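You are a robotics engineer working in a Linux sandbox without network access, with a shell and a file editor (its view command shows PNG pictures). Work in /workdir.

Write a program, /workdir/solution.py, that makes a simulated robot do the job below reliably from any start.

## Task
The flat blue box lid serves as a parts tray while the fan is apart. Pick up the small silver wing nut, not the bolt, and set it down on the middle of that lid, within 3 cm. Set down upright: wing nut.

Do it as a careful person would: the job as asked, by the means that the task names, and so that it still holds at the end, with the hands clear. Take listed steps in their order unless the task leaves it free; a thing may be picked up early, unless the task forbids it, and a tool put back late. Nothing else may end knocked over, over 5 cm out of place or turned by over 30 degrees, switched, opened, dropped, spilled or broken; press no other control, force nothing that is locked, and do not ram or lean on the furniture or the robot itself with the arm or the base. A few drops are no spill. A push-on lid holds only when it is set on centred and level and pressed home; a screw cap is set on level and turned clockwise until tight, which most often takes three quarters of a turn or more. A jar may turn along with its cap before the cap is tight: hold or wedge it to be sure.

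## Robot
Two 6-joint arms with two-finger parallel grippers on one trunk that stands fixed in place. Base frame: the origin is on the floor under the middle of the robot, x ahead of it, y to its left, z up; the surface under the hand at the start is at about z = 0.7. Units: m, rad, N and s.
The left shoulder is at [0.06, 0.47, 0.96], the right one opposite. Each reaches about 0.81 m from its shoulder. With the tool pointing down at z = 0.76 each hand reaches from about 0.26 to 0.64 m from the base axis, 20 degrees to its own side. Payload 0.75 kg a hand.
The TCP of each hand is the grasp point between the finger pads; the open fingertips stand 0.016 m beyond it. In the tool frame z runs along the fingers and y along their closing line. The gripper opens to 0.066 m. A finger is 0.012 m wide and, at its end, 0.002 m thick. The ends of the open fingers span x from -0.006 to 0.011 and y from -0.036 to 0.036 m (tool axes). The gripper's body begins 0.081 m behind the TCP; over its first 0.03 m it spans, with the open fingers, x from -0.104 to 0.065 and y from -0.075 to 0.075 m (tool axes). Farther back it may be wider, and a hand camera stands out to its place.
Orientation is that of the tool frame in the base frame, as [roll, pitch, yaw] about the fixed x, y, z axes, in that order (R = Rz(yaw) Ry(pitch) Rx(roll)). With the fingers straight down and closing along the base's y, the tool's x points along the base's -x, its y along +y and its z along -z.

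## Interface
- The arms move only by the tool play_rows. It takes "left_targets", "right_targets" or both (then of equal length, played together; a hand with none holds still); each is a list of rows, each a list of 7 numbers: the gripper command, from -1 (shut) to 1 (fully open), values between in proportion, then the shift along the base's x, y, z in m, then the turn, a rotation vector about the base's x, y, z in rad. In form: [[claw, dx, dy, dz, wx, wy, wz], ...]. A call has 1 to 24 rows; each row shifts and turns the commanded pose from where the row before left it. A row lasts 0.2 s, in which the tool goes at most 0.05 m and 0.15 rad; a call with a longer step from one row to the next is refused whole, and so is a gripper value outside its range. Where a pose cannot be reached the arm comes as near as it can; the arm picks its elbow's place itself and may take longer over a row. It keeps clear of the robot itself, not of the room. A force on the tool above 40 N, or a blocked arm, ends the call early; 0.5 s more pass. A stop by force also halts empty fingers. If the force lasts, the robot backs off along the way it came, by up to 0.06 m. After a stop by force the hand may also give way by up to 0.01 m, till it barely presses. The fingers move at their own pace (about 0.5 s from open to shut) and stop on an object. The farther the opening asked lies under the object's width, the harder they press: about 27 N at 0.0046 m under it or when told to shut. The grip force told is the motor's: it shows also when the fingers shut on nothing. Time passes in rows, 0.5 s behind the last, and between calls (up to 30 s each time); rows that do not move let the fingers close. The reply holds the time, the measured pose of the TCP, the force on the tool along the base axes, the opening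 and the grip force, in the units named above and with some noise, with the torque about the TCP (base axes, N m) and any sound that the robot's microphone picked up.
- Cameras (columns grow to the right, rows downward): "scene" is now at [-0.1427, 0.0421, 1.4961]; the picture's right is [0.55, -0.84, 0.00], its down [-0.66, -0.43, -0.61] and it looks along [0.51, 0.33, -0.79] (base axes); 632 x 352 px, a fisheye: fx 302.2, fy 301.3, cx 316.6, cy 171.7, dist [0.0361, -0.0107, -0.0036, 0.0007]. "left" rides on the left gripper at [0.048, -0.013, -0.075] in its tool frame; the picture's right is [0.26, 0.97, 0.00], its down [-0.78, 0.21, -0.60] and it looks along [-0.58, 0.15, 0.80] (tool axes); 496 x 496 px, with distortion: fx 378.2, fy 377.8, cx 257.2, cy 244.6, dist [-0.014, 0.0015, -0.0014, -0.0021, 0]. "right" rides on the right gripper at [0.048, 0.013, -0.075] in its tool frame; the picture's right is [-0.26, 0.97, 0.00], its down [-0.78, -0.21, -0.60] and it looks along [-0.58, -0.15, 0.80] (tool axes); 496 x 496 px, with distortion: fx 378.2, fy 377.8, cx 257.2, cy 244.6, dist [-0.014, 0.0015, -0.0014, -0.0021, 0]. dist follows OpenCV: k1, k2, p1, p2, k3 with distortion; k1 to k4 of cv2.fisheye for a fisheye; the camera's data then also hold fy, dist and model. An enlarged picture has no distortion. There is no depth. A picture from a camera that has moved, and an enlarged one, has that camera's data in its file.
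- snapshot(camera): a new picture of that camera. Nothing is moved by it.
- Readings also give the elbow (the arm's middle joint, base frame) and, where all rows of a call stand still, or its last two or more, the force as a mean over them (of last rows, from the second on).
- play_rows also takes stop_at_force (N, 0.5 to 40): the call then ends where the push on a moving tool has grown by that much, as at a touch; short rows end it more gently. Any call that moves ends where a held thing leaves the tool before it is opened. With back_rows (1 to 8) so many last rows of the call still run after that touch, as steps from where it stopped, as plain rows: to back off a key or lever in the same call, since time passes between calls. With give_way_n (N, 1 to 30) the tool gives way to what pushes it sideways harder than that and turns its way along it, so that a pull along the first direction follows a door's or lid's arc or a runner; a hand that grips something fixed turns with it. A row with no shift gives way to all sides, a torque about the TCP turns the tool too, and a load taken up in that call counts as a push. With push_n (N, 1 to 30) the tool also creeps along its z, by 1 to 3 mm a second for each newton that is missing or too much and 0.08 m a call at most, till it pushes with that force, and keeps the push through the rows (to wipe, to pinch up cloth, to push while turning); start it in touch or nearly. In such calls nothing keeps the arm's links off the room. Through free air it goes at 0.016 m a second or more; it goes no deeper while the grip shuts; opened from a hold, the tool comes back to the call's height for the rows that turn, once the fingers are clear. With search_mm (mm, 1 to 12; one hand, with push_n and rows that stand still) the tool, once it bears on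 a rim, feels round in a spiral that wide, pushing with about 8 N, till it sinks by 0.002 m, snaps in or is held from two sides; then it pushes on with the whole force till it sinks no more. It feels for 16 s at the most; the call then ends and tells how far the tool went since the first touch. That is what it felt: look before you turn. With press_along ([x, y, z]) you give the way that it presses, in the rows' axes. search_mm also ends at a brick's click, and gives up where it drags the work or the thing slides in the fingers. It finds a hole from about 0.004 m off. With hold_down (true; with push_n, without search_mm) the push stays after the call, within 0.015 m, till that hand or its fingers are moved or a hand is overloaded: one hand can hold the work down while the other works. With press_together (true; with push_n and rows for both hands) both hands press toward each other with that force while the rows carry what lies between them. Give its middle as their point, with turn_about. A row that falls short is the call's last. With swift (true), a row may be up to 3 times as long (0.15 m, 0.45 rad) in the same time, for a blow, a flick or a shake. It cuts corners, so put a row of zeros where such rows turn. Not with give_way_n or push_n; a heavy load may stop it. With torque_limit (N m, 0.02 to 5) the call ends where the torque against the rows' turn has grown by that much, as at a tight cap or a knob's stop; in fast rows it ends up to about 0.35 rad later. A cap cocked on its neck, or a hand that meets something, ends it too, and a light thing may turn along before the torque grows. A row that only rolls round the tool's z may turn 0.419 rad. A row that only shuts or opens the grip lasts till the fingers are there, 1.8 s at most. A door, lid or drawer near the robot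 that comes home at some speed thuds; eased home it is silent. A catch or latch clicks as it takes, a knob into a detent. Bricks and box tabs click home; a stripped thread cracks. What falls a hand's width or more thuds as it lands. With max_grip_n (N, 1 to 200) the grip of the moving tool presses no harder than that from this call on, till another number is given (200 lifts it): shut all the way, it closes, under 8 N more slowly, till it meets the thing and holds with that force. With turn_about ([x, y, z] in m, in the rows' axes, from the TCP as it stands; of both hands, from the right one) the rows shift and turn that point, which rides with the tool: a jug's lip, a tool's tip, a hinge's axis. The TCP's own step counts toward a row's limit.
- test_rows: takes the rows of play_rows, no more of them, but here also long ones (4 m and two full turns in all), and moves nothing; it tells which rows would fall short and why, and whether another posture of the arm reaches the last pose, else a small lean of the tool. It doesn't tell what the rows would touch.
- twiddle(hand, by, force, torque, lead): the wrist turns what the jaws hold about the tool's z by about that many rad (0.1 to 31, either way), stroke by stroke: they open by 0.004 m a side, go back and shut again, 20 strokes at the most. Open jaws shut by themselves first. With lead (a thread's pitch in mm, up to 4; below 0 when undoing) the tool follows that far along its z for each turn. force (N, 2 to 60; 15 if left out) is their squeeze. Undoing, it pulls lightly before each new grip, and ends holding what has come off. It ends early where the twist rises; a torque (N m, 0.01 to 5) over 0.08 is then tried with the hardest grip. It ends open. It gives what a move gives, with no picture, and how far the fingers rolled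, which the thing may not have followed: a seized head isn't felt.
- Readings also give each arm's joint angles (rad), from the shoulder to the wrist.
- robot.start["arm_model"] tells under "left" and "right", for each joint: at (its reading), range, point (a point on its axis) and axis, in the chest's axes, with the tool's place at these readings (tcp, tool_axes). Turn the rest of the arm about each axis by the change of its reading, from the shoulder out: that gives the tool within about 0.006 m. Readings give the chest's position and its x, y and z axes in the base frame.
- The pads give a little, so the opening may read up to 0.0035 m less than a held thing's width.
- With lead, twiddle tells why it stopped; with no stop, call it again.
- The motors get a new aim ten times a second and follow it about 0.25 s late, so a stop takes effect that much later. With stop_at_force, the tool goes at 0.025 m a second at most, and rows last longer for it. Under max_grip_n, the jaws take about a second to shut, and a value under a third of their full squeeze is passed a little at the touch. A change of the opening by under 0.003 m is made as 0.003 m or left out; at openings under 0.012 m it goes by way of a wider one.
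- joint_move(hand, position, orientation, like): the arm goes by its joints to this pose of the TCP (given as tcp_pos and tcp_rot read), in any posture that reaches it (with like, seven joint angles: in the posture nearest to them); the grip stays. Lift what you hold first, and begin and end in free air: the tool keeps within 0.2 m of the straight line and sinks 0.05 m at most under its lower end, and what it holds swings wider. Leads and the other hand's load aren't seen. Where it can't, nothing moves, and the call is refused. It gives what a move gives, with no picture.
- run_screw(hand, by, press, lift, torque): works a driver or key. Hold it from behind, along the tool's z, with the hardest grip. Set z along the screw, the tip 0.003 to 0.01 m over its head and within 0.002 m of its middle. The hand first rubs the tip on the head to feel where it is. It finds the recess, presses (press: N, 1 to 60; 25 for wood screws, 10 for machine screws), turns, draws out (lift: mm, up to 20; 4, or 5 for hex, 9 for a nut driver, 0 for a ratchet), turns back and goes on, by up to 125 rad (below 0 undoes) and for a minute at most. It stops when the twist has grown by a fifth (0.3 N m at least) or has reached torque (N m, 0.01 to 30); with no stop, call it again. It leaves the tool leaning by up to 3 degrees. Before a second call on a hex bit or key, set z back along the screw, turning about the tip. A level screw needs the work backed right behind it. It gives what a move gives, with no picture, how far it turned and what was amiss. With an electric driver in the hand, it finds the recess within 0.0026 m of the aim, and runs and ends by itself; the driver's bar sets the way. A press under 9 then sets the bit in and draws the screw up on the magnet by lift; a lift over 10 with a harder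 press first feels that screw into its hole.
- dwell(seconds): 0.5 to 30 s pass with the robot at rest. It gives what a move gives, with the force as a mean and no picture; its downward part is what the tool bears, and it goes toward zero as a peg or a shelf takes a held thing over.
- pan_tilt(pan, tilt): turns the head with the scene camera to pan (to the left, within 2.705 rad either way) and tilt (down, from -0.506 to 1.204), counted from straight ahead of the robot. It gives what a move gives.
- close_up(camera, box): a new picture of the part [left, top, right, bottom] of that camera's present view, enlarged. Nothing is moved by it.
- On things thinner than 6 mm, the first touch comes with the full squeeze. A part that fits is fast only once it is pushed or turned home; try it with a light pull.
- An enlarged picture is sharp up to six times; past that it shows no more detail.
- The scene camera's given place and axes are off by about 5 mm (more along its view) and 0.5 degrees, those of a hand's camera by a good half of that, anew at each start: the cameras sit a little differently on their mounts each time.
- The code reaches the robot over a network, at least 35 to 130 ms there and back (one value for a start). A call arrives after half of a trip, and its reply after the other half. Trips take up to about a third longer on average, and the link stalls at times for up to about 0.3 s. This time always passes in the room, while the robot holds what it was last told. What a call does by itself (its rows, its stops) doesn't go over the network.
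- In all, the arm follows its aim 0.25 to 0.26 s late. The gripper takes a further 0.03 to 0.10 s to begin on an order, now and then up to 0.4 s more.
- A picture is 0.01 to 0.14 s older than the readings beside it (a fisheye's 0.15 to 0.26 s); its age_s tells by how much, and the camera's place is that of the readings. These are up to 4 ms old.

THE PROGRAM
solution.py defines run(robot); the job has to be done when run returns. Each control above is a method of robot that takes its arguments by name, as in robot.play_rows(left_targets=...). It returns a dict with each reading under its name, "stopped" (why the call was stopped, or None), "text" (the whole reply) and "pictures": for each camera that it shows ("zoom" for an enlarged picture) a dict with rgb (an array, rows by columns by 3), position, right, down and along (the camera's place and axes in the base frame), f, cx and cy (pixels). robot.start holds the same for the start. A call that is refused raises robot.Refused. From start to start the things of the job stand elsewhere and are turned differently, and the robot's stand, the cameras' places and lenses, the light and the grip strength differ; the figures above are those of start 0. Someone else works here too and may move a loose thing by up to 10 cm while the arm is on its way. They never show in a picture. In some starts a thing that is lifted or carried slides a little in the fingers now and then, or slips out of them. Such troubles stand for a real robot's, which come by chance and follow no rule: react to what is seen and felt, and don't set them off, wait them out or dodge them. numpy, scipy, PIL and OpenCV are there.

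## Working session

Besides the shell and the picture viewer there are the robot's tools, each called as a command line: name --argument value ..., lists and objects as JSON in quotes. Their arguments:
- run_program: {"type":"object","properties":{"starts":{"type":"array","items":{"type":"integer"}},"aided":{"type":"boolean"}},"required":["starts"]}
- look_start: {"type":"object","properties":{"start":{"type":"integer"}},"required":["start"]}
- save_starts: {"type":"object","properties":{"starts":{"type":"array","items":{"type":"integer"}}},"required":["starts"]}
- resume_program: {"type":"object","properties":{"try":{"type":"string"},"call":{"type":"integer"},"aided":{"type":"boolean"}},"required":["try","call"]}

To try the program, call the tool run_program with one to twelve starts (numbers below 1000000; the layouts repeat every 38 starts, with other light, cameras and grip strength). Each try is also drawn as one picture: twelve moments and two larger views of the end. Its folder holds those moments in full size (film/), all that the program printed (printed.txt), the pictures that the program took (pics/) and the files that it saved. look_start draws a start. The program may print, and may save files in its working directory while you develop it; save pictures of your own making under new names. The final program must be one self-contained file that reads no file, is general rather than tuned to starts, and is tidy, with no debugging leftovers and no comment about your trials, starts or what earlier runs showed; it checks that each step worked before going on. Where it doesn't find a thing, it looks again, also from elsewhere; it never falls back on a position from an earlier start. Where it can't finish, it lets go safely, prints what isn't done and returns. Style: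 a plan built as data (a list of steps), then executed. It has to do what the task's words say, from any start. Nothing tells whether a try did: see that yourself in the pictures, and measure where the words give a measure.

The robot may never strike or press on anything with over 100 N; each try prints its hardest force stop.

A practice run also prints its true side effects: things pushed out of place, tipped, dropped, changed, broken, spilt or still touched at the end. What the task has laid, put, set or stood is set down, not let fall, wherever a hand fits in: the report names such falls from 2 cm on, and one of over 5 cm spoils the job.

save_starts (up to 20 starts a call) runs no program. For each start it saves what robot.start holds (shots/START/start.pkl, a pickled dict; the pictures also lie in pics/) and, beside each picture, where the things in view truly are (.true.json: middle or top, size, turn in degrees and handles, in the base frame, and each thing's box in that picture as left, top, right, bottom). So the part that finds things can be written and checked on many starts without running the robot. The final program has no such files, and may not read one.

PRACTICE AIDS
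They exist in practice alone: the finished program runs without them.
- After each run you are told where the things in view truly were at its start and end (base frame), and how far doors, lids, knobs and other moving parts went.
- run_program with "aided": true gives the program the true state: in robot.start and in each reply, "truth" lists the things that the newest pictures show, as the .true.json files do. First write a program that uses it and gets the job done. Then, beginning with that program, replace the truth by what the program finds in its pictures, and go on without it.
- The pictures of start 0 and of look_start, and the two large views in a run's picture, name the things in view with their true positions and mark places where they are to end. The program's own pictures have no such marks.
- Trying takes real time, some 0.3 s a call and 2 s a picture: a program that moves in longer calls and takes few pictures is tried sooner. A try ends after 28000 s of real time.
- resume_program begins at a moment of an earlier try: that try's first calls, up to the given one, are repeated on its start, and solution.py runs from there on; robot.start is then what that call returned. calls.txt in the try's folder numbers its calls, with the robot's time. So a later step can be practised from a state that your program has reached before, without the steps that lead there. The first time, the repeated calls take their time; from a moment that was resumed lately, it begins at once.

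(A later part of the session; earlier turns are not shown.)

View /workdir/dev/v.png

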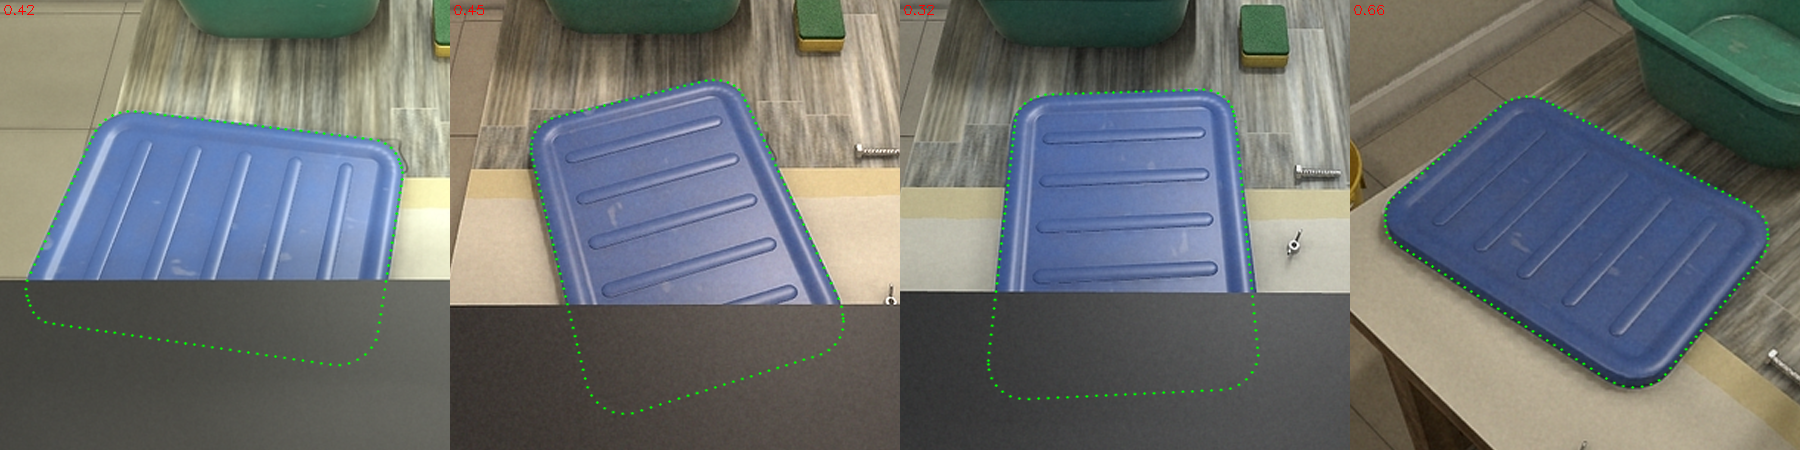

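```bash
cd /workdir; ls; ls dev runs | head -100; cat dev/vis.py
```

```text
dev
pics
runs
shots
solution.py
start0
dev:
a1.py
a2.py
a3.py
a4.py
a5.py
a6.py
a7.py
a8.py
a9.py
arm.py
base.py
dv.py
e1.py
e2.py
e3.py
e4.py
e5.py
e6.py
e7.py
fit0.pkl
fit1.pkl
kin.py
mont.py
sc0.png
sc10.png
sc20.png
sc30.png
tab.py
v.png
vis.py

runs:
002_start1
004_start0
005_start0
006_start0
007_start0
007_start12
007_start5
008_start0
009_start0
009_start13
009_start15
009_start22
010_start1
010_start10
010_start11
010_start14
010_start18
010_start2
010_start20
010_start24
010_start3
010_start33
010_start7
010_start8
011_start3
import cv2
import numpy as np
from scipy.spatial import ConvexHull
from scipy.spatial.transform import Rotation

MM = 0.001
UP = np.array([0.0, 0.0, 1.0])


def unit(v):
    return v / np.maximum(np.linalg.norm(v, axis=-1, keepdims=True), 1e-12)


def rotation(vector):
    return Rotation.from_rotvec(vector).as_matrix()


def rotation_vector(matrix):
    return Rotation.from_matrix(matrix).as_rotvec()


class View:
    """An undistorted picture with its camera."""

    def __init__(self, picture):
        self.rgb = np.asarray(picture["rgb"], np.float32)
        self.eye = np.array(picture["position"], float)
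        self.axes = Rotation.from_matrix([picture[k] for k in ("right", "down", "along")]).as_matrix()
        self.f = picture["f"]
        self.centre = np.array([picture["cx"], picture["cy"]])
        self.size = np.array(self.rgb.shape[1::-1])
        self.shade = np.log(cv2.GaussianBlur(self.rgb, (0, 0), 0.8) + 20)

    def project(self, points):
        local = (points - self.eye) @ self.axes.T
        return self.centre + self.f * local[..., :2] / np.maximum(local[..., 2:], 0.01)

    def on_plane(self, pixel, z):
        ray = np.append((pixel - self.centre) / self.f, 1.0) @ self.axes
        return self.eye + ray * (z - self.eye[2]) / min(ray[2], -0.05)

    def scale(self, point):
        """Pixels to a metre at that point."""
        return self.f / max((point - self.eye) @ self.axes[2], 0.01)

    def shows(self, pixels, margin=0):
        return np.all((pixels >= margin) & (pixels <= self.size - 1 - margin), axis=-1)


def sample(image, pixels):
    return cv2.remap(image, pixels.astype(np.float32), None, cv2.INTER_LINEAR, borderMode=cv2.BORDER_REPLICATE)


class Shape:
    """Convex parts, and closed creases on them, whose visible edges can be drawn for any view."""

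    def __init__(self, parts, creases=(), spacing=MM):
        self.parts, self.creases, self.spacing = parts, list(creases), spacing
        self.faces = [np.unique(ConvexHull(part).equations.round(7), axis=0) for part in parts]

    def edges(self, view, place, turn):
        """Points on the visible edges (base frame) and their normals in the picture."""
        loops = [part[cv2.convexHull(view.project(part @ turn.T + place).astype(np.float32), returnPoints=False)[:, 0]]
                 for part in self.parts]
        starts, sides = [], []
        for loop in loops + self.creases:
            side = np.roll(loop, -1, axis=0) - loop
            along = np.append(0, np.cumsum(np.linalg.norm(side, axis=1)))
            marks = np.arange(0, along[-1], self.spacing)
            index = np.searchsorted(along, marks, "right") - 1
            sides.append(unit(side[index]))
            starts.append(loop[index] + sides[-1] * (marks - along[index])[:, None])
        points, sides = np.vstack(starts), np.vstack(sides)
        sight = unit((view.eye - place) @ turn - points)
        seen = np.ones(len(points), bool)
        for faces in self.faces:
            gap = points @ faces[:, :3].T + faces[:, 3] + 0.15 * MM
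            rate = sight @ faces[:, :3].T + 1e-9
            enter = np.where(rate < 0, -gap / rate, 0).max(axis=1)
            leave = np.where(rate > 0, -gap / rate, np.inf).min(axis=1)
            seen &= leave < enter
        points, sides = points[seen] @ turn.T + place, sides[seen] @ turn.T
        tangents = unit(view.project(points + 0.1 * MM * sides) - view.project(points))
        return points, tangents[:, ::-1] * [1, -1]


def ring(radius, z, count=32):
    angles = np.arange(count) * 2 * np.pi / count
    return np.column_stack([radius * np.cos(angles), radius * np.sin(angles), np.full(count, z)])


def nut_shape(P):
    rb, rt, h, rh, th = P[:5]
    hub = np.vstack([ring(rb, 0), ring(rt, h - 0.5), ring(rt - 0.5, h)]) * MM
    prof = np.reshape(P[5:], (-1, 2))
    wings = [np.array([[side * x, y, z] for x, z in prof for y in (-th, th)]) * MM for side in (1, -1)]
    creases = [ring(r, z) * MM for r, z in ((rh, h), (rt - 0.1, h - 0.1), (rh, 0), (rb, 0))]
    return Shape([hub] + wings, creases)


def edge_offsets(image, pixels, normals, reach, contrast, signed=False):
    """For each point the way along its normal to the likeliest edge, and that edge's clearness (0 to 1)."""
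    steps = np.arange(-np.ceil(reach) - 1, np.ceil(reach) + 1.1, 0.5)
    spots = pixels[:, None] + steps[None, :, None] * normals[:, None]
    tangents = normals[:, None, ::-1] * [1, -1]
    lines = [np.atleast_3d(sample(image, spots + k * tangents)) for k in (-1.5, 0, 1.5)]
    mean = sum(lines) / 3
    across = mean[:, 2:] - mean[:, :-2]
    along = (lines[2] - lines[0])[:, 1:-1] / 3
    steps = steps[1:-1]
    strength = np.maximum(across.mean(axis=2), 0) if signed else np.sqrt((across ** 2).mean(axis=2))
    askew = np.sqrt((along ** 2).mean(axis=2))
    peak = (strength >= np.roll(strength, 1, axis=1)) & (strength > np.roll(strength, -1, axis=1))
    peak[:, [0, -1]] = False
    clear = peak * np.maximum(strength - 1.5 * askew, 0) / (strength + contrast)
    best = np.argmax(clear * np.exp(-(steps / reach) ** 2), axis=1).clip(1, len(steps) - 2)
    rows = np.arange(len(pixels))
    left, middle, right = (strength[rows, best + k] for k in (-1, 0, 1))
    shift = 0.25 * (right - left) / np.maximum(2 * middle - left - right, 1e-9)
    return steps[best] + shift.clip(-0.5, 0.5), clear[rows, best]


def fit(view, shape, place, turn, doubt, reaches, image=None, contrast=0.012, signed=False, pivot=np.zeros(3)):
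    """Move a shape till its edges lie on the picture's. doubt: how far off its place (m) and turn (rad) may be."""
    image = view.shade if image is None else image
    change, score = np.zeros(6), 0.0
    for reach in reaches:
        points, normals = shape.edges(view, place, turn)
        pixels = view.project(points)
        width = max(reach * view.scale(place), 1.5)
        offsets, clear = edge_offsets(image, pixels, normals, width, contrast, signed)
        clear *= view.shows(pixels, 2)
        score = float(np.mean(clear * np.exp(-(offsets / width) ** 2)))
        middle = place + turn @ pivot
        motions = [np.tile(axis, (len(points), 1)) for axis in np.eye(3)]
        motions += [np.cross(axis, points - middle) for axis in np.eye(3)]
        slopes = np.column_stack([((view.project(points + 1e-5 * m) - pixels) * normals).sum(axis=1) / 1e-5
                                  for m in motions])
        prior, step = np.diag(1 / np.square(doubt)), np.zeros(6)
        for _ in range(4):
            weight = clear / (1 + ((offsets - slopes @ step) / (0.4 * width)) ** 2) / width ** 2
            step = np.linalg.solve(slopes.T @ (slopes * weight[:, None]) + prior,
                                   slopes.T @ (weight * offsets) - prior @ change)
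        change += step
        turn = rotation(step[3:]) @ turn
        place = middle + step[:3] - turn @ pivot
    return place, turn, score


def coarse_search(view, shape, turns, floor, keep=4):
    """The best matches of a resting shape anywhere in the picture, as (score, place, turn)."""
    found = []
    count = np.ceil(view.size / (0.24 * view.f)).astype(int)
    cell = view.size / count
    for index in np.ndindex(*count):
        middle = (np.array(index) + 0.5) * cell
        z = floor(view.on_plane(middle, 0.71))
        if z is None:
            continue
        spot = view.on_plane(middle, z + 8 * MM)
        zoom = 2.2 / MM / view.scale(spot)
        if zoom > 2.5:
            continue
        span, rim = np.ceil(cell * zoom).astype(int), 60
        grid = np.stack(np.meshgrid(*(np.arange(n + 2 * rim) - rim - n / 2 for n in span)), axis=-1)
        patch = sample(cv2.GaussianBlur(view.shade, (0, 0), 0.5 / zoom), middle + grid / zoom)
        gx, gy = (cv2.Sobel(patch, cv2.CV_32F, *order, scale=1 / 8) for order in ((1, 0), (0, 1)))
        xx, xy, yy = ((a * b).mean(axis=2) for a, b in ((gx, gx), (gx, gy), (gy, gy)))
        strength = np.sqrt(xx + yy) + 1e-9
        maps = []
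        for angle in np.arange(12) * np.pi / 12:
            c, s = np.cos(angle), np.sin(angle)
            share = (c * c * xx + 2 * c * s * xy + s * s * yy) / strength ** 2
            response = cv2.dilate((share ** 4 * strength / (strength + 0.03)).astype(np.float32), np.ones((2, 2)))
            maps.append(response - 0.8 * cv2.blur(response, (15, 15)))
        for turn, height in turns:
            place = np.append(spot[:2], z + height)
            points, normals = shape.edges(view, place, turn)
            shifts = (np.round((view.project(points) - middle) * zoom).astype(int) + rim).clip(0, 2 * rim)
            bins = np.round(np.arctan2(normals[:, 1], normals[:, 0]) * 12 / np.pi).astype(int) % 12
            total = np.zeros(span[::-1], np.float32)
            for (u, v), k in zip(shifts, bins):
                total += maps[k][v:v + span[1], u:u + span[0]]
            _, best, _, corner = cv2.minMaxLoc(total)
            there = view.on_plane(middle + (np.array(corner) - span / 2 - 0.5) / zoom, spot[2])
            found.append((best / np.sqrt(len(points) * 150), place + there - spot, turn))
    found.sort(key=lambda match: -match[0])
    kept = []
    for match in found:
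        if len(kept) < keep and not any(np.linalg.norm(match[1] - other[1]) < 4 * MM and
                                        abs(match[2][:, 0] @ other[2][:, 0]) > 0.96 and
                                        match[2][:, 2] @ other[2][:, 2] > 0.9 for other in kept):
            kept.append(match)
    return kept
```

```bash
cd /workdir; for f in dev/base.py dev/kin.py dev/arm.py dev/dv.py dev/mont.py; do echo "#### $f"; cat $f; done
```

```text
#### dev/base.py
import numpy as np, cv2, pickle, time
from scipy.spatial.transform import Rotation as Rot
def down(yaw=0.0, lean=0.0):
    # yaw: heading of camera view (0 = +x); lean>0: fingers point forward
    return Rot.from_euler('z',yaw).as_matrix() @ Rot.from_euler('y',-lean).as_matrix() @ np.diag([-1.,1,-1])
class Bot:
    def __init__(s, robot):
        s.r=robot; s.last=robot.start; s.grip={'left':1.0,'right':1.0}; s.log=[]; s.truth={}
        s.note(robot.start,'start')
    def note(s, rep, tag=''):
        if 'left_tcp_pos' in rep: s.last=rep
        for t in rep.get('truth',[]) or []:
            if isinstance(t,dict) and 'name' in t: s.truth[t['name']]=t
        s.log.append((tag,rep)); return rep
    def pose(s,h):
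        return np.array(s.last[h+'_tcp_pos']), Rot.from_euler('xyz',s.last[h+'_tcp_rot']).as_matrix()
    def shift(s,h,d,w=(0,0,0),step=0.045,turn=0.14,hold=0,**k):
        d=np.array(d,float); w=np.array(w,float)
        n=max(1,int(np.ceil(max(np.linalg.norm(d)/step,np.linalg.norm(w)/turn))))
        rows=[[s.grip[h],*(d/n),*(w/n)] for _ in range(n)]+[[s.grip[h],0,0,0,0,0,0]]*hold
        for i in range(0,len(rows),24):
            rep=s.note(s.r.play_rows(**{h+'_targets':[list(map(float,r)) for r in rows[i:i+24]]},**k),'move')
            if rep['stopped']: print('STOP',rep['stopped']); break
        return rep
    def goto(s,h,p,R,**k):
        p0,R0=s.pose(h)
        rep=s.shift(h,np.array(p)-p0,Rot.from_matrix(R@R0.T).as_rotvec(),**k)
        p1,R1=s.pose(h)
        print('goto',h,np.round(p,4),'err',np.round((p1-p)*1000,1),np.round(np.degrees(Rot.from_matrix(R1@R.T).as_rotvec()),1),'F',rep[h+'_ft_force'],'t',rep['time_s'])
        return rep
    def snap(s,c,tag=''): return s.note(s.r.snapshot(camera=c),'snap '+tag)
    def zoom(s,c,box,tag=''): return s.note(s.r.close_up(camera=c,box=[int(b) for b in box]),'zoom '+tag)
    def save(s): pickle.dump(s.log,open('log.pkl','wb'))
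def proj(pic,P):
    d=np.atleast_2d(P)-pic['position']; x=d@pic['right']; y=d@pic['down']; z=d@pic['along']
    return np.c_[pic['cx']+pic['f']*x/z, pic['cy']+pic.get('fy',pic['f'])*y/z]
#### dev/kin.py
import numpy as np
from scipy.spatial.transform import Rotation as Rot
J=[0,1,3,4,5,6]
class Kin:
    def __init__(s,start,h):
        m=start['arm_model'][h]; c=np.array(start['chest position'])
        s.at=np.array(m['at'])[J]; s.pt=np.array(m['point'])[J]+c; s.ax=np.array(m['axis'])[J]; s.ax/=np.linalg.norm(s.ax,axis=1)[:,None]
        s.p=np.array(m['tcp'])+c; s.R=Rot.from_matrix(np.array(m['tool_axes']).T).as_matrix(); s.rng=np.array(m['range'])[J]
    def fk(s,q):
        R=np.eye(3); t=np.zeros(3); ax=[]; pt=[]
        for a,p,d in zip(s.ax,s.pt,q-s.at):
            ax.append(R@a); pt.append(R@p+t)
            Ri=Rot.from_rotvec(a*d).as_matrix(); t=t+R@(p-Ri@p); R=R@Ri
        p=R@s.p+t; ax=np.array(ax)
        return p,R@s.R,np.vstack([np.cross(ax,p-np.array(pt)).T,ax.T])
    def ik(s,p,R,q):
        q=np.array(q,float)
        for _ in range(50):
            p1,R1,Jm=s.fk(q); e=np.r_[p-p1,Rot.from_matrix(R@R1.T).as_rotvec()]
            if np.abs(e).max()<1e-6: break
            d=np.linalg.solve(Jm.T@Jm+1e-6*np.eye(6),Jm.T@e); q+=d*min(1,0.3/np.abs(d).max())
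        return q
#### dev/arm.py
W=np.array([3,18,6,3,4,3])*1e-3
class Arm:
    def __init__(s,b,h):
        s.b=b; s.h=h; s.k=Kin(b.r.start,h); s.reset()
    def pose(s): return s.b.pose(s.h)
    def q(s):
        return s.k.ik(*s.pose(),np.array(s.b.last[s.h+'_joint angles'])[J])
    def reset(s):
        s.aim=s.q(); s.mid=np.zeros(6)
    def send(s,aim,step=0.04,turn=0.14,**kw):
        p0,R0,_=s.k.fk(s.aim); p1,R1,_=s.k.fk(aim); q0=s.q()
        rep=s.b.shift(s.h,p1-p0,Rot.from_matrix(R1@R0.T).as_rotvec(),step=step,turn=turn,**kw)
        if rep['stopped'] or 'out of reach' in rep['text']:
            print('  !!',rep['stopped'],[l for l in rep['text'].split('\n') if 'reach' in l]); s.reset(); return rep
        s.aim=aim; q=s.q(); u=aim-q; mv=q-q0
        s.mid=np.where(np.abs(mv)>0.004,u-np.sign(mv)*W,np.clip(s.mid,u-W,u+W))
        return rep
    def move(s,p,R,**kw):
        q=s.q(); p0,R0=s.pose(); qt=q; dv=Rot.from_matrix(R@R0.T).as_rotvec()
        for t in np.linspace(0.1,1,10):
            qt=s.k.ik(p0+t*(p-p0),Rot.from_rotvec(t*dv).as_matrix()@R0,qt)
        e=qt-q
        return s.send(np.where(np.abs(e)>0.002,qt+s.mid+np.sign(e)*W,s.aim),**kw)
    def trim(s,p,tol=0.0015,n=6):
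        errs=[]
        for i in range(n+1):
            d=p-s.pose()[0]; errs.append(round(float(np.linalg.norm(d))*1000,1))
            if np.linalg.norm(d)<tol or i==n: break
            q=s.q(); Jm=s.k.fk(q)[2]; e=np.zeros(6); e[:3]=np.linalg.solve(Jm[:3,:3],d)
            s.send(np.where(np.abs(e)>0.0008,q+e+s.mid+np.sign(e)*W,s.aim))
        return errs
    def go(s,p,R,tol=0.0015,**kw):
        p=np.array(p,float); s.move(p,R,**kw); e=s.trim(p,tol)
        print('go',s.h,np.round(p,3),e,np.round(np.degrees(Rot.from_matrix(s.pose()[1]@R.T).as_rotvec()),1),'t',s.b.last['time_s'])
    def grip(s,g,**kw):
        s.b.grip[s.h]=g; rep=s.b.shift(s.h,[0,0,0],**kw); print('grip',g,rep[s.h+'_gripper_width'],rep[s.h+'_grasp_force'],np.round(s.pose()[0],4))
    def lower(s,zmin,step=0.002):
        zs=[s.pose()[0][2]]; stall=0; moved=False
        for i in range(30):
            if zs[-1]<zmin: break
            s.send(s.aim+np.linalg.solve(s.k.fk(s.q())[2],[0,0,-step,0,0,0])); zs.append(s.pose()[0][2])
            if zs[-2]-zs[-1]>0.3*step: moved=True; stall=0
            elif moved or i>6: stall+=1
            if stall==2:
                print('   F',s.b.last[s.h+'_ft_force']); s.send(s.aim+np.linalg.solve(s.k.fk(s.q())[2],[0,0,2*step,0,0,0])); break
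        print('  lower',np.round((np.array(zs)-0.7)*1000,1).tolist(),s.b.last[s.h+'_ft_force'])
#### dev/dv.py
import sys; sys.path.insert(0,'/workdir/dev')
from vis import *; from mont import mont
import json,glob,pickle,time
np.set_printoptions(precision=2,suppress=True,linewidth=200)
def load(f):
    p=json.load(open(f[:-3]+'json')); p['rgb']=cv2.imread(f)[...,::-1]; return View(p)
def draw(v,shape,place,turn,half=26,size=300,txt=''):
    pts,n=shape.edges(v,place,turn); uv=v.project(pts); c=v.project(pts.mean(0)); r=half*MM*v.scale(place); k=size/(2*r)
    M=np.array([[k,0,size/2-k*c[0]],[0,k,size/2-k*c[1]]]); im=cv2.warpAffine(v.rgb[...,::-1].astype(np.uint8),M,(size,size),flags=cv2.INTER_CUBIC)
    for p in uv@M[:,:2].T+M[:,2]: cv2.circle(im,tuple(np.round(p*16).astype(int).tolist()),12,(0,255,0),-1,cv2.LINE_AA,4)
    cv2.putText(im,txt,(3,14),0,0.45,(0,0,255),1); return im
#### dev/mont.py
import sys,cv2,numpy as np
def mont(ims,n,size=None,out='/workdir/dev/v.png'):
    if size: ims=[cv2.resize(i,(size,size),interpolation=cv2.INTER_AREA) for i in ims]
    while len(ims)%n: ims.append(np.zeros_like(ims[0]))
    cv2.imwrite(out,np.vstack([np.hstack(ims[i:i+n]) for i in range(0,len(ims),n)]))
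if __name__=='__main__':
    d=sys.argv[1]; mont([cv2.imread(f'{d}/pics/{n}.png') for n in sys.argv[4:]],int(sys.argv[2]),int(sys.argv[3]))
```

```bash
cd /workdir; for f in dev/a6.py dev/a7.py dev/a8.py dev/a9.py; do echo "#### $f"; cat $f; done
```

```text
#### dev/a6.py
from dv import *
from scipy.spatial import cKDTree
def shape(P,sp=MM):
    rb,rt,h,rh,th,z1,x2,z2,cx,cz,r,z3,rc=P
    hub=np.vstack([ring(rb,0),ring(rt,h-0.5),ring(rt-0.5,h)])*MM
    prof=np.vstack([[[5,z1],[x2,z2],[5,z3]],ring(r,0,16)[:,:2]+[cx,cz]])
    wings=[np.array([[s*x,y,z] for x,z in prof for y in (-th,th)])*MM for s in (1,-1)]
    return Shape([hub]+wings,[ring(rh,h)*MM,ring(rc,h-0.1)*MM,ring(rh,0)*MM],sp)
if __name__=='__main__':
  P=np.array([7.7,6.1,10.2,3.7,1.0,2.0,16.3,11,16,16.5,3.2,10.2,5.9])
  res=pickle.load(open('fit0.pkl','rb')); V=[load(f) for f,_,_ in res]; poses=[(p,R) for _,p,R in res]
  for it in range(14):
    sh=shape(P); H=np.zeros((len(P),)*2); g=np.zeros(len(P)); sc=[]
    dense=[shape(P+0.05*np.eye(len(P))[k],0.25*MM) for k in range(len(P))]; d0=shape(P,0.25*MM)
    reach=max(0.4,1.3-0.12*it)
    for i,v in enumerate(V):
        p,R,s=fit(v,sh,*poses[i],[.02,.02,.02,.1,.1,.2],np.array([1.2,1,.8,.6,.5,.4,.4])*MM,pivot=UP*0.01); poses[i]=(p,R); sc.append(s)
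        pts,n=sh.edges(v,p,R); uv=v.project(pts); k=v.scale(p)*MM; off,cl=edge_offsets(v.shade,uv,n,reach*k,0.012); cl*=v.shows(uv,2)
        def dist(s):
            q,m=s.edges(v,p,R); q=v.project(q); dd,j=cKDTree(q).query(uv); return ((q[j]-uv)*m[j]).sum(1)*np.sign((m[j]*n).sum(1))*(dd<0.3*k)
        b=dist(d0); Js=np.column_stack([np.clip((dist(s)-b)/0.05/k,-1.5,1.5) for s in dense])
        mot=[np.tile(a,(len(pts),1)) for a in np.eye(3)]+[np.cross(a,pts-p) for a in np.eye(3)]
        Jp=np.column_stack([((v.project(pts+1e-5*m)-uv)*n).sum(1)/1e-5/k for m in mot])
        w=cl/(1+(off/k/(0.5*reach))**2); A=Jp.T@(Jp*w[:,None])+np.diag([0,0,0,10,10,0]); B=Js.T@(Jp*w[:,None])
        H+=Js.T@(Js*w[:,None])-B@np.linalg.solve(A,B.T); g+=Js.T@(w*off/k)-B@np.linalg.solve(A,Jp.T@(w*off/k))
    H[3,3]+=1e5
    P=P+np.linalg.solve(H+3*np.eye(len(P)),g); print(it,np.mean(sc).round(3),P)
  print(np.array([p[2]*1000 for p,R in poses]).reshape(4,7)); print(np.array([np.linalg.norm(p-v.eye)*1000 for (p,R),v in zip(poses,V)]).reshape(4,7))
  print(np.array([np.degrees(np.arccos(R[2,2])) for p,R in poses]).reshape(4,7))
  mont([draw(v,sh,*po,size=260,txt='%.2f'%s) for v,po,s in list(zip(V,poses,sc))[::2]],7)
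  pickle.dump((P,[(r[0],*po) for r,po in zip(res,poses)]),open('fit1.pkl','wb'))
#### dev/a7.py
from dv import *
from scipy.spatial import cKDTree
def shape(P,sp=1.5*MM,w=66):
    xa,xb,t,ua,ub,ut,uc,zt,yi,xo=P
    L=36
    parts=[np.array([[x,s*(w/2+y),z] for x,y,z in [(xa,0,zt),(xb,0,zt),(xa,t,zt),(xo,t,zt),(ua,yi,zt-L),(ub,yi,zt-L),(uc,ut,zt-L),(ua*0.5,ut,zt-L)]])*MM for s in (1,-1)]
    return Shape(parts,[],sp)
def undist(p):
    K=np.array([[p['f'],0,p['cx']],[0,p['fy'],p['cy']],[0,0,1]]); K2=K.copy(); K2[1,1]=p['f']
    q=dict(p); m1,m2=cv2.initUndistortRectifyMap(K,np.array(p['dist']),None,K2,(496,496),cv2.CV_32FC1); q['rgb']=cv2.remap(p['rgb'],m1,m2,cv2.INTER_CUBIC,borderMode=cv2.BORDER_REPLICATE); return View(q)
def data():
  V=[];T=[]
  for s in range(40):
    d=pickle.load(open(f'../shots/{s}/start.pkl','rb'))
    for h in ('right','left'):
        V.append(undist(d['pictures'][h])); T.append((np.array(d[h+'_tcp_pos']),Rotation.from_euler('xyz',d[h+'_tcp_rot']).as_matrix()))
  return V,T
if __name__=='__main__':
  V,T=data()
  P=np.array([-5,5,1.5,-16,16,14,16,16,0,5.])
  poses=list(T)
  for it in range(12):
    sh=shape(P); H=np.zeros((len(P),)*2); g=np.zeros(len(P)); sc=[]; offs=[]
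    dense=[shape(P+0.05*np.eye(len(P))[k],0.25*MM) for k in range(len(P))]; d0=shape(P,0.25*MM)
    reach=max(0.6,4-0.5*it)
    for i,v in enumerate(V):
        p,R,s=fit(v,sh,*T[i],[.003,.003,.003,.003,.003,.003],np.array([8,6,4,3,2,1,.6])*MM,contrast=0.15,signed=True); poses[i]=(p,R); sc.append(s)
        o=R.T@(p-T[i][0])*1000; offs.append(o)
        if i%3: continue
        pts,n=sh.edges(v,p,R); uv=v.project(pts); k=v.scale(p)*MM; off,cl=edge_offsets(v.shade,uv,n,reach*k,0.15,True); cl*=v.shows(uv,2)*(((pts-p)@R)[:,2]>-0.017)
        def dist(s):
            q,m=s.edges(v,p,R); q=v.project(q); dd,j=cKDTree(q).query(uv); return ((q[j]-uv)*m[j]).sum(1)*np.sign((m[j]*n).sum(1))*(dd<0.5*k)
        b=dist(d0); Js=np.column_stack([np.clip((dist(s)-b)/0.05/k,-2.5,2.5) for s in dense])
        Jp=np.column_stack([((v.project(pts+1e-5*m)-uv)*n).sum(1)/1e-2/k for m in R.T])
        w=cl/(1+(off/k/(0.5*reach))**2); A=Jp.T@(Jp*w[:,None])+0.02*np.eye(3); B=Js.T@(Jp*w[:,None])
        H+=Js.T@(Js*w[:,None])-B@np.linalg.solve(A,B.T); g+=Js.T@(w*off/k)-B@np.linalg.solve(A,Jp.T@(w*off/k))
    H[7,7]+=1e5
    P=P+np.linalg.solve(H+0.5*np.eye(len(P)),g); offs=np.array(offs); m=np.median(offs,0)
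    if it>2: P[[0,1,3,4,6,9]]+=m[0]
    print(it,np.mean(sc).round(3),P,m,offs.std(0))
  print(np.sort(sc)[:8]); print(np.median(offs[::2],0),np.median(offs[1::2],0))
  mont([draw(V[i],sh,*poses[i],half=55,size=450,txt='%.2f'%sc[i]) for i in [8,9,*np.argsort(sc)[:2]]],4)
#### dev/a8.py
from dv import *
from a6 import shape
P=np.array([8.07,6.05,8.8,3.7,1.25,0.7,15.86,10.46,15.75,16.3,3.24,8.45,5.9]); sh=shape(P); turns=[(rotation(UP*a),0) for a in np.arange(36)*np.pi/36]
ims=[]; wide=[]
for d in sorted(glob.glob('../runs/010_start*')):
    T=json.load(open(d+'/truth.json'))[1]; nut=np.array(T['wing nut']['centre']); fs=sorted(glob.glob(d+'/pics/*zoom.png')); wide.append(cv2.imread(fs[0]))
    out=d[-8:]
    for f in fs[1:4]:
        v=load(f); c=coarse_search(v,sh,turns,lambda p:0.7,keep=6)
        r=[fit(v,sh,m[1],m[2],[.005,.005,.005,.05,.05,.2],np.array([1.5,1.2,1,.8,.6,.5])*MM,pivot=UP*0.01) for m in c]
        ok=np.array([np.linalg.norm((x[0]-nut)[:2])<0.035 for x in r]); sc=np.array([x[2] for x in r]); cs=np.array([m[0] for m in c])
        out+=' | T %.2f/%.2f F %.2f/%.2f'%(max(cs[ok],default=0),max(sc[ok],default=0),max(cs[~ok],default=0),max(sc[~ok],default=0))
        k=int(np.argmax(sc))
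        if f==fs[1]: out+=' err '+str(np.round((r[k][0]-nut+[0,0,.01])*1000)); ims.append(draw(v,sh,*r[k][:2],size=300,txt='%.2f'%sc[k]))
    print(out)
mont(wide+ims,6,300)
#### dev/a9.py
from dv import *
def rr(a,b,r,z):
    c=ring(r,z,32); return c+np.column_stack([np.sign(c[:,0]+1e-9)*(a-r),np.sign(c[:,1]+1e-9)*(b-r),0*c[:,0]])
def lid(a=0.2,b=0.145,r=0.045,ins=0.004,z0=0.003):
    return Shape([np.vstack([rr(a,b,r,z0),rr(a-ins,b-ins,r-ins,0.022)])],[],0.01)
D=[]
for d in sorted(glob.glob('../runs/010_start*')):
    T=json.load(open(d+'/truth.json'))[1]; D.append((load(sorted(glob.glob(d+'/pics/*zoom.png'))[0]),T['box lid']))
def run(sh,show=False):
    S=[];E=[];ims=[]
    for v,t in D:
        blue=np.clip(v.shade[...,2]-v.shade[...,0],0.1,0.5)
        p=np.array([*t['centre'][:2],0.7]); R=rotation(UP*np.radians(t['yaw']))
        p1,R1,s=fit(v,sh,p,R,[.03,.03,.005,.008,.008,.1],np.array([25,15,10,6,4,3])*MM,image=-blue,contrast=0.05,signed=True)
        S.append(s);E.append((p1-p)*1000)
        if show: ims.append(draw(v,sh,p1,R1,half=270,size=450,txt='%.2f'%s))
    if show: mont(ims[::3],4)
    return np.array(S),np.array(E)
for kw in [{},dict(r=0.035),dict(r=0.055),dict(ins=0.0),dict(ins=0.008),dict(ins=0.012),dict(z0=0.012),dict(a=0.197,b=0.142),dict(a=0.203,b=0.148)]:
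    S,E=run(lid(**kw)); print(kw,S.mean().round(3),E.mean(0),E.std(0))
S,E=run(lid(),True); print(S); print(E.T.round(0))
for v,t in D[:12:2]:
    c=v.project(np.array(t['centre'])).astype(int); x=v.rgb[c[1]-8:c[1]+8,c[0]-8:c[0]+8].mean((0,1)); print(x.round(),np.log((x[2]+20)/(x[0]+20)).round(2),'plate',v.rgb[500:560,250:350].mean((0,1)).round())
```

```bash
cd /workdir; for f in dev/e4.py dev/e5.py dev/e6.py dev/e7.py dev/tab.py; do echo "#### $f"; cat $f; done; cat shots/0/pics/*scene.true.json 2>/dev/null | head -60; ls shots/0 shots/0/pics pics | head -30
```

```text
#### dev/e4.py
def run(robot):
    b=Bot(robot); a=Arm(b,'right'); l=Arm(b,'left'); h='right'
    l.move(np.array([0.35,0.40,0.95]),down(0))
    out=[]
    for p,R in [([0.36,-0.15,0.79],down(0.3)),([0.38,0.10,0.79],down(1.05,0.45))]:
        a.move(np.array(p),R); a.reset(); base=a.aim.copy(); q0=a.q()
        amp=np.array([12,30,25,50,25,25])*1e-3
        for j in range(6):
            seq=[]
            for f in [1,0.5,0,-0.5,-1,-0.5,0,0.5,1,0]:
                aim=base.copy(); aim[j]+=f*amp[j]; a.send(aim); seq.append((f*amp[j],*(a.q()-q0)))
            out.append(np.array(seq))
    pickle.dump(out,open('out.pkl','wb'))
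    print('done')
#### dev/e5.py
def run(robot):
    b=Bot(robot); a=Arm(b,'right'); l=Arm(b,'left'); h='right'
    l.move(np.array([0.35,0.38,0.95]),down(0))
    def nt(tag,r=0):
        rep=b.snap(h,tag); t=b.truth.get('wing nut')
        if t is None: return None,None
        if r:
            u,v=np.clip(proj(rep['pictures'][h],np.array(t['centre']))[0],r,496-r); b.zoom(h,[u-r,v-r,u+r,v+r],tag)
        return np.array(t['centre']),np.radians((t['yaw']+90)%180-90)
    a.move(np.array([0.30,-0.13,0.95]),down(0,-0.5)); nut,yaw=nt('survey',60)
    a.move(np.array([nut[0]-0.03,nut[1],0.83]),down(0,-0.2)); nut,yaw=nt('mid',70)
    a.move(np.array([nut[0],nut[1],0.78]),down(yaw)); nut,yaw=nt('hover',80)
    a.move(np.array([nut[0],nut[1],0.745]),down(yaw)); nut,yaw=nt('low',100)
    a.move(np.array([nut[0],nut[1],0.78]),down(yaw))
    y2=(yaw+np.pi/2+0.4+np.pi/2)%np.pi-np.pi/2-0.4
    d=np.array([np.cos(y2),np.sin(y2),0])
    a.move(np.array([nut[0],nut[1],0.78]),down(y2))
    a.move(np.array([nut[0],nut[1],0.76]),down(y2)); nt('side0',110)
    a.move(np.array([nut[0],nut[1],0.745])-0.02*d,down(y2,0.3)); nt('side1',110)
    a.move(np.array([nut[0],nut[1],0.735])-0.06*d,down(y2,0.3)); nt('side2',90)
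    b.save()
#### dev/e6.py
import json
def run(robot):
    b=Bot(robot); a=Arm(b,'right'); l=Arm(b,'left'); h='right'
    l.move(np.array([0.36,0.42,0.98]),down(0)); a.move(np.array([0.36,-0.38,0.98]),down(0))
    b.note(robot.pan_tilt(pan=0,tilt=0.95)); rep=b.snap('scene'); pic=rep['pictures']['scene']
    def px(P):
        d=np.array(P)-pic['position']; x,y,z=d@pic['right'],d@pic['down'],d@pic['along']; r=np.hypot(x,y); t=np.arctan2(r,z)
        return pic['cx']+pic['f']*t*x/r,pic['cy']+pic['f']*t*y/r
    u,v=px([0.42,0.07,0.71]); b.zoom('scene',[u-160,v-130,u+160,v+130])
    u,v=px([0.37,-0.12,0.71]); b.zoom('scene',[u-53,v-53,u+53,v+53])
    t0=dict(b.truth)
    a.move(np.array([0.32,-0.08,0.90]),down(0,-0.45))
    b.zoom(h,[0,0,260,260]); b.zoom(h,[236,0,496,260]); b.zoom(h,[0,0,496,496])
    json.dump([t0,b.truth],open('truth.json','w'))
#### dev/e7.py
import re
def run(robot):
    b=Bot(robot); a=Arm(b,'right'); l=Arm(b,'left'); h='right'
    l.move(np.array([0.36,0.42,0.98]),down(0)); a.move(np.array([0.33,-0.12,0.85]),down(1.0))
    p0,R0,_=a.k.fk(a.aim)
    for lean in (-30,-15,0,15,25,35):
        out=''
        for hd in (-90,-45,0,45,90,135,180):
            R1=down(np.radians(hd)); R=down(np.radians(hd),np.radians(lean)); p=np.array([0.32,-0.12,0.703])-R@[0.0037,0,0.016]
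            rows=[[0,0,0,0,0,0,np.radians(hd)-1.0],[0,*(p-p0),*Rot.from_matrix(R@R1.T).as_rotvec()]]+[[0,-0.008,0,0,0,0,0]]*20
            t=robot.test_rows(right_targets=[list(map(float,r)) for r in rows])['text']
            m=re.search(r'\(row (\d+): ([^;]*)',t)
            out+=' | %d: '%hd+('ok' if not m else '%.3f %s'%(0.32-0.008*(int(m[1])-3),'body' if 'body' in m[2] else m[2][-14:]))
        print(lean,out)
#### dev/tab.py
import pickle,json,numpy as np,cv2
for s in range(40):
    d=pickle.load(open(f'shots/{s}/start.pkl','rb'))
    t={}
    for c in ['scene','left','right']:
        for th in json.load(open(f'shots/{s}/pics/000_{c}.true.json'))['things']:
            t.setdefault(th['name'],th)
    f=lambda n: (t[n]['centre'],t[n].get('yaw'),t[n].get('tilt')) if n in t else None
    print(s,'nut',f('wing nut'),t.get('wing nut',{}).get('size'),'lid',f('box lid'),t.get('box lid',{}).get('size'),'bolt',f('bolt'),'L',d['left_tcp_pos'],'R',d['right_tcp_pos'],d['head pan, tilt'],[k for k in t if k not in('wing nut','box lid','bolt')])
for k in range(0,40,10):
    ims=[]
    for s in range(k,k+10):
        im=cv2.imread(f'shots/{s}/pics/000_scene.png'); im=cv2.resize(im,(632,352)); cv2.putText(im,str(s),(5,25),0,0.9,(0,255,255),2); ims.append(im)
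    ims+= [np.zeros_like(ims[0])]*2
    cv2.imwrite(f'dev/sc{k}.png',np.vstack([np.hstack(ims[i:i+3]) for i in range(0,12,3)]))
{"time_s": 0.0, "things": [{"name": "wing nut", "centre": [0.384, -0.197, 0.71], "size": [0.038, 0.012, 0.019], "yaw": 129.0, "tilt": 0, "foot_top_z": [0.7, 0.719]}, {"name": "box lid", "centre": [0.354, 0.034, 0.712], "size": [0.4, 0.29, 0.024], "yaw": 9.0, "tilt": 0, "foot_top_z": [0.7, 0.723], "box": [354, 164, 462, 286]}, {"name": "bolt", "centre": [0.45, -0.22, 0.709], "size": [0.058, 0.02, 0.017], "yaw": -90.0, "tilt": 0, "foot_top_z": [0.7, 0.717], "box": [481, 228, 498, 243]}, {"name": "paint brush", "centre": [0.56, -0.33, 0.708], "size": [0.22, 0.051, 0.017], "yaw": 5.0, "tilt": 0, "foot_top_z": [0.7, 0.717], "handles": [[0.496, -0.336, 0.708]], "box": [514, 197, 531, 254]}, {"name": "sponge", "centre": [0.68, -0.165, 0.716], "corners": [[0.725, -0.195, 0.729], [0.725, -0.135, 0.703], [0.635, -0.135, 0.703], [0.635, -0.195, 0.703]], "top_z": 0.732, "box": [479, 164, 502, 193]}]}pics:

shots/0:
pics
start.pkl

shots/0/pics:
000_left.json
000_left.png
000_left.true.json
000_right.json
000_right.png
000_right.true.json
000_scene.json
000_scene.png
000_scene.true.json
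```

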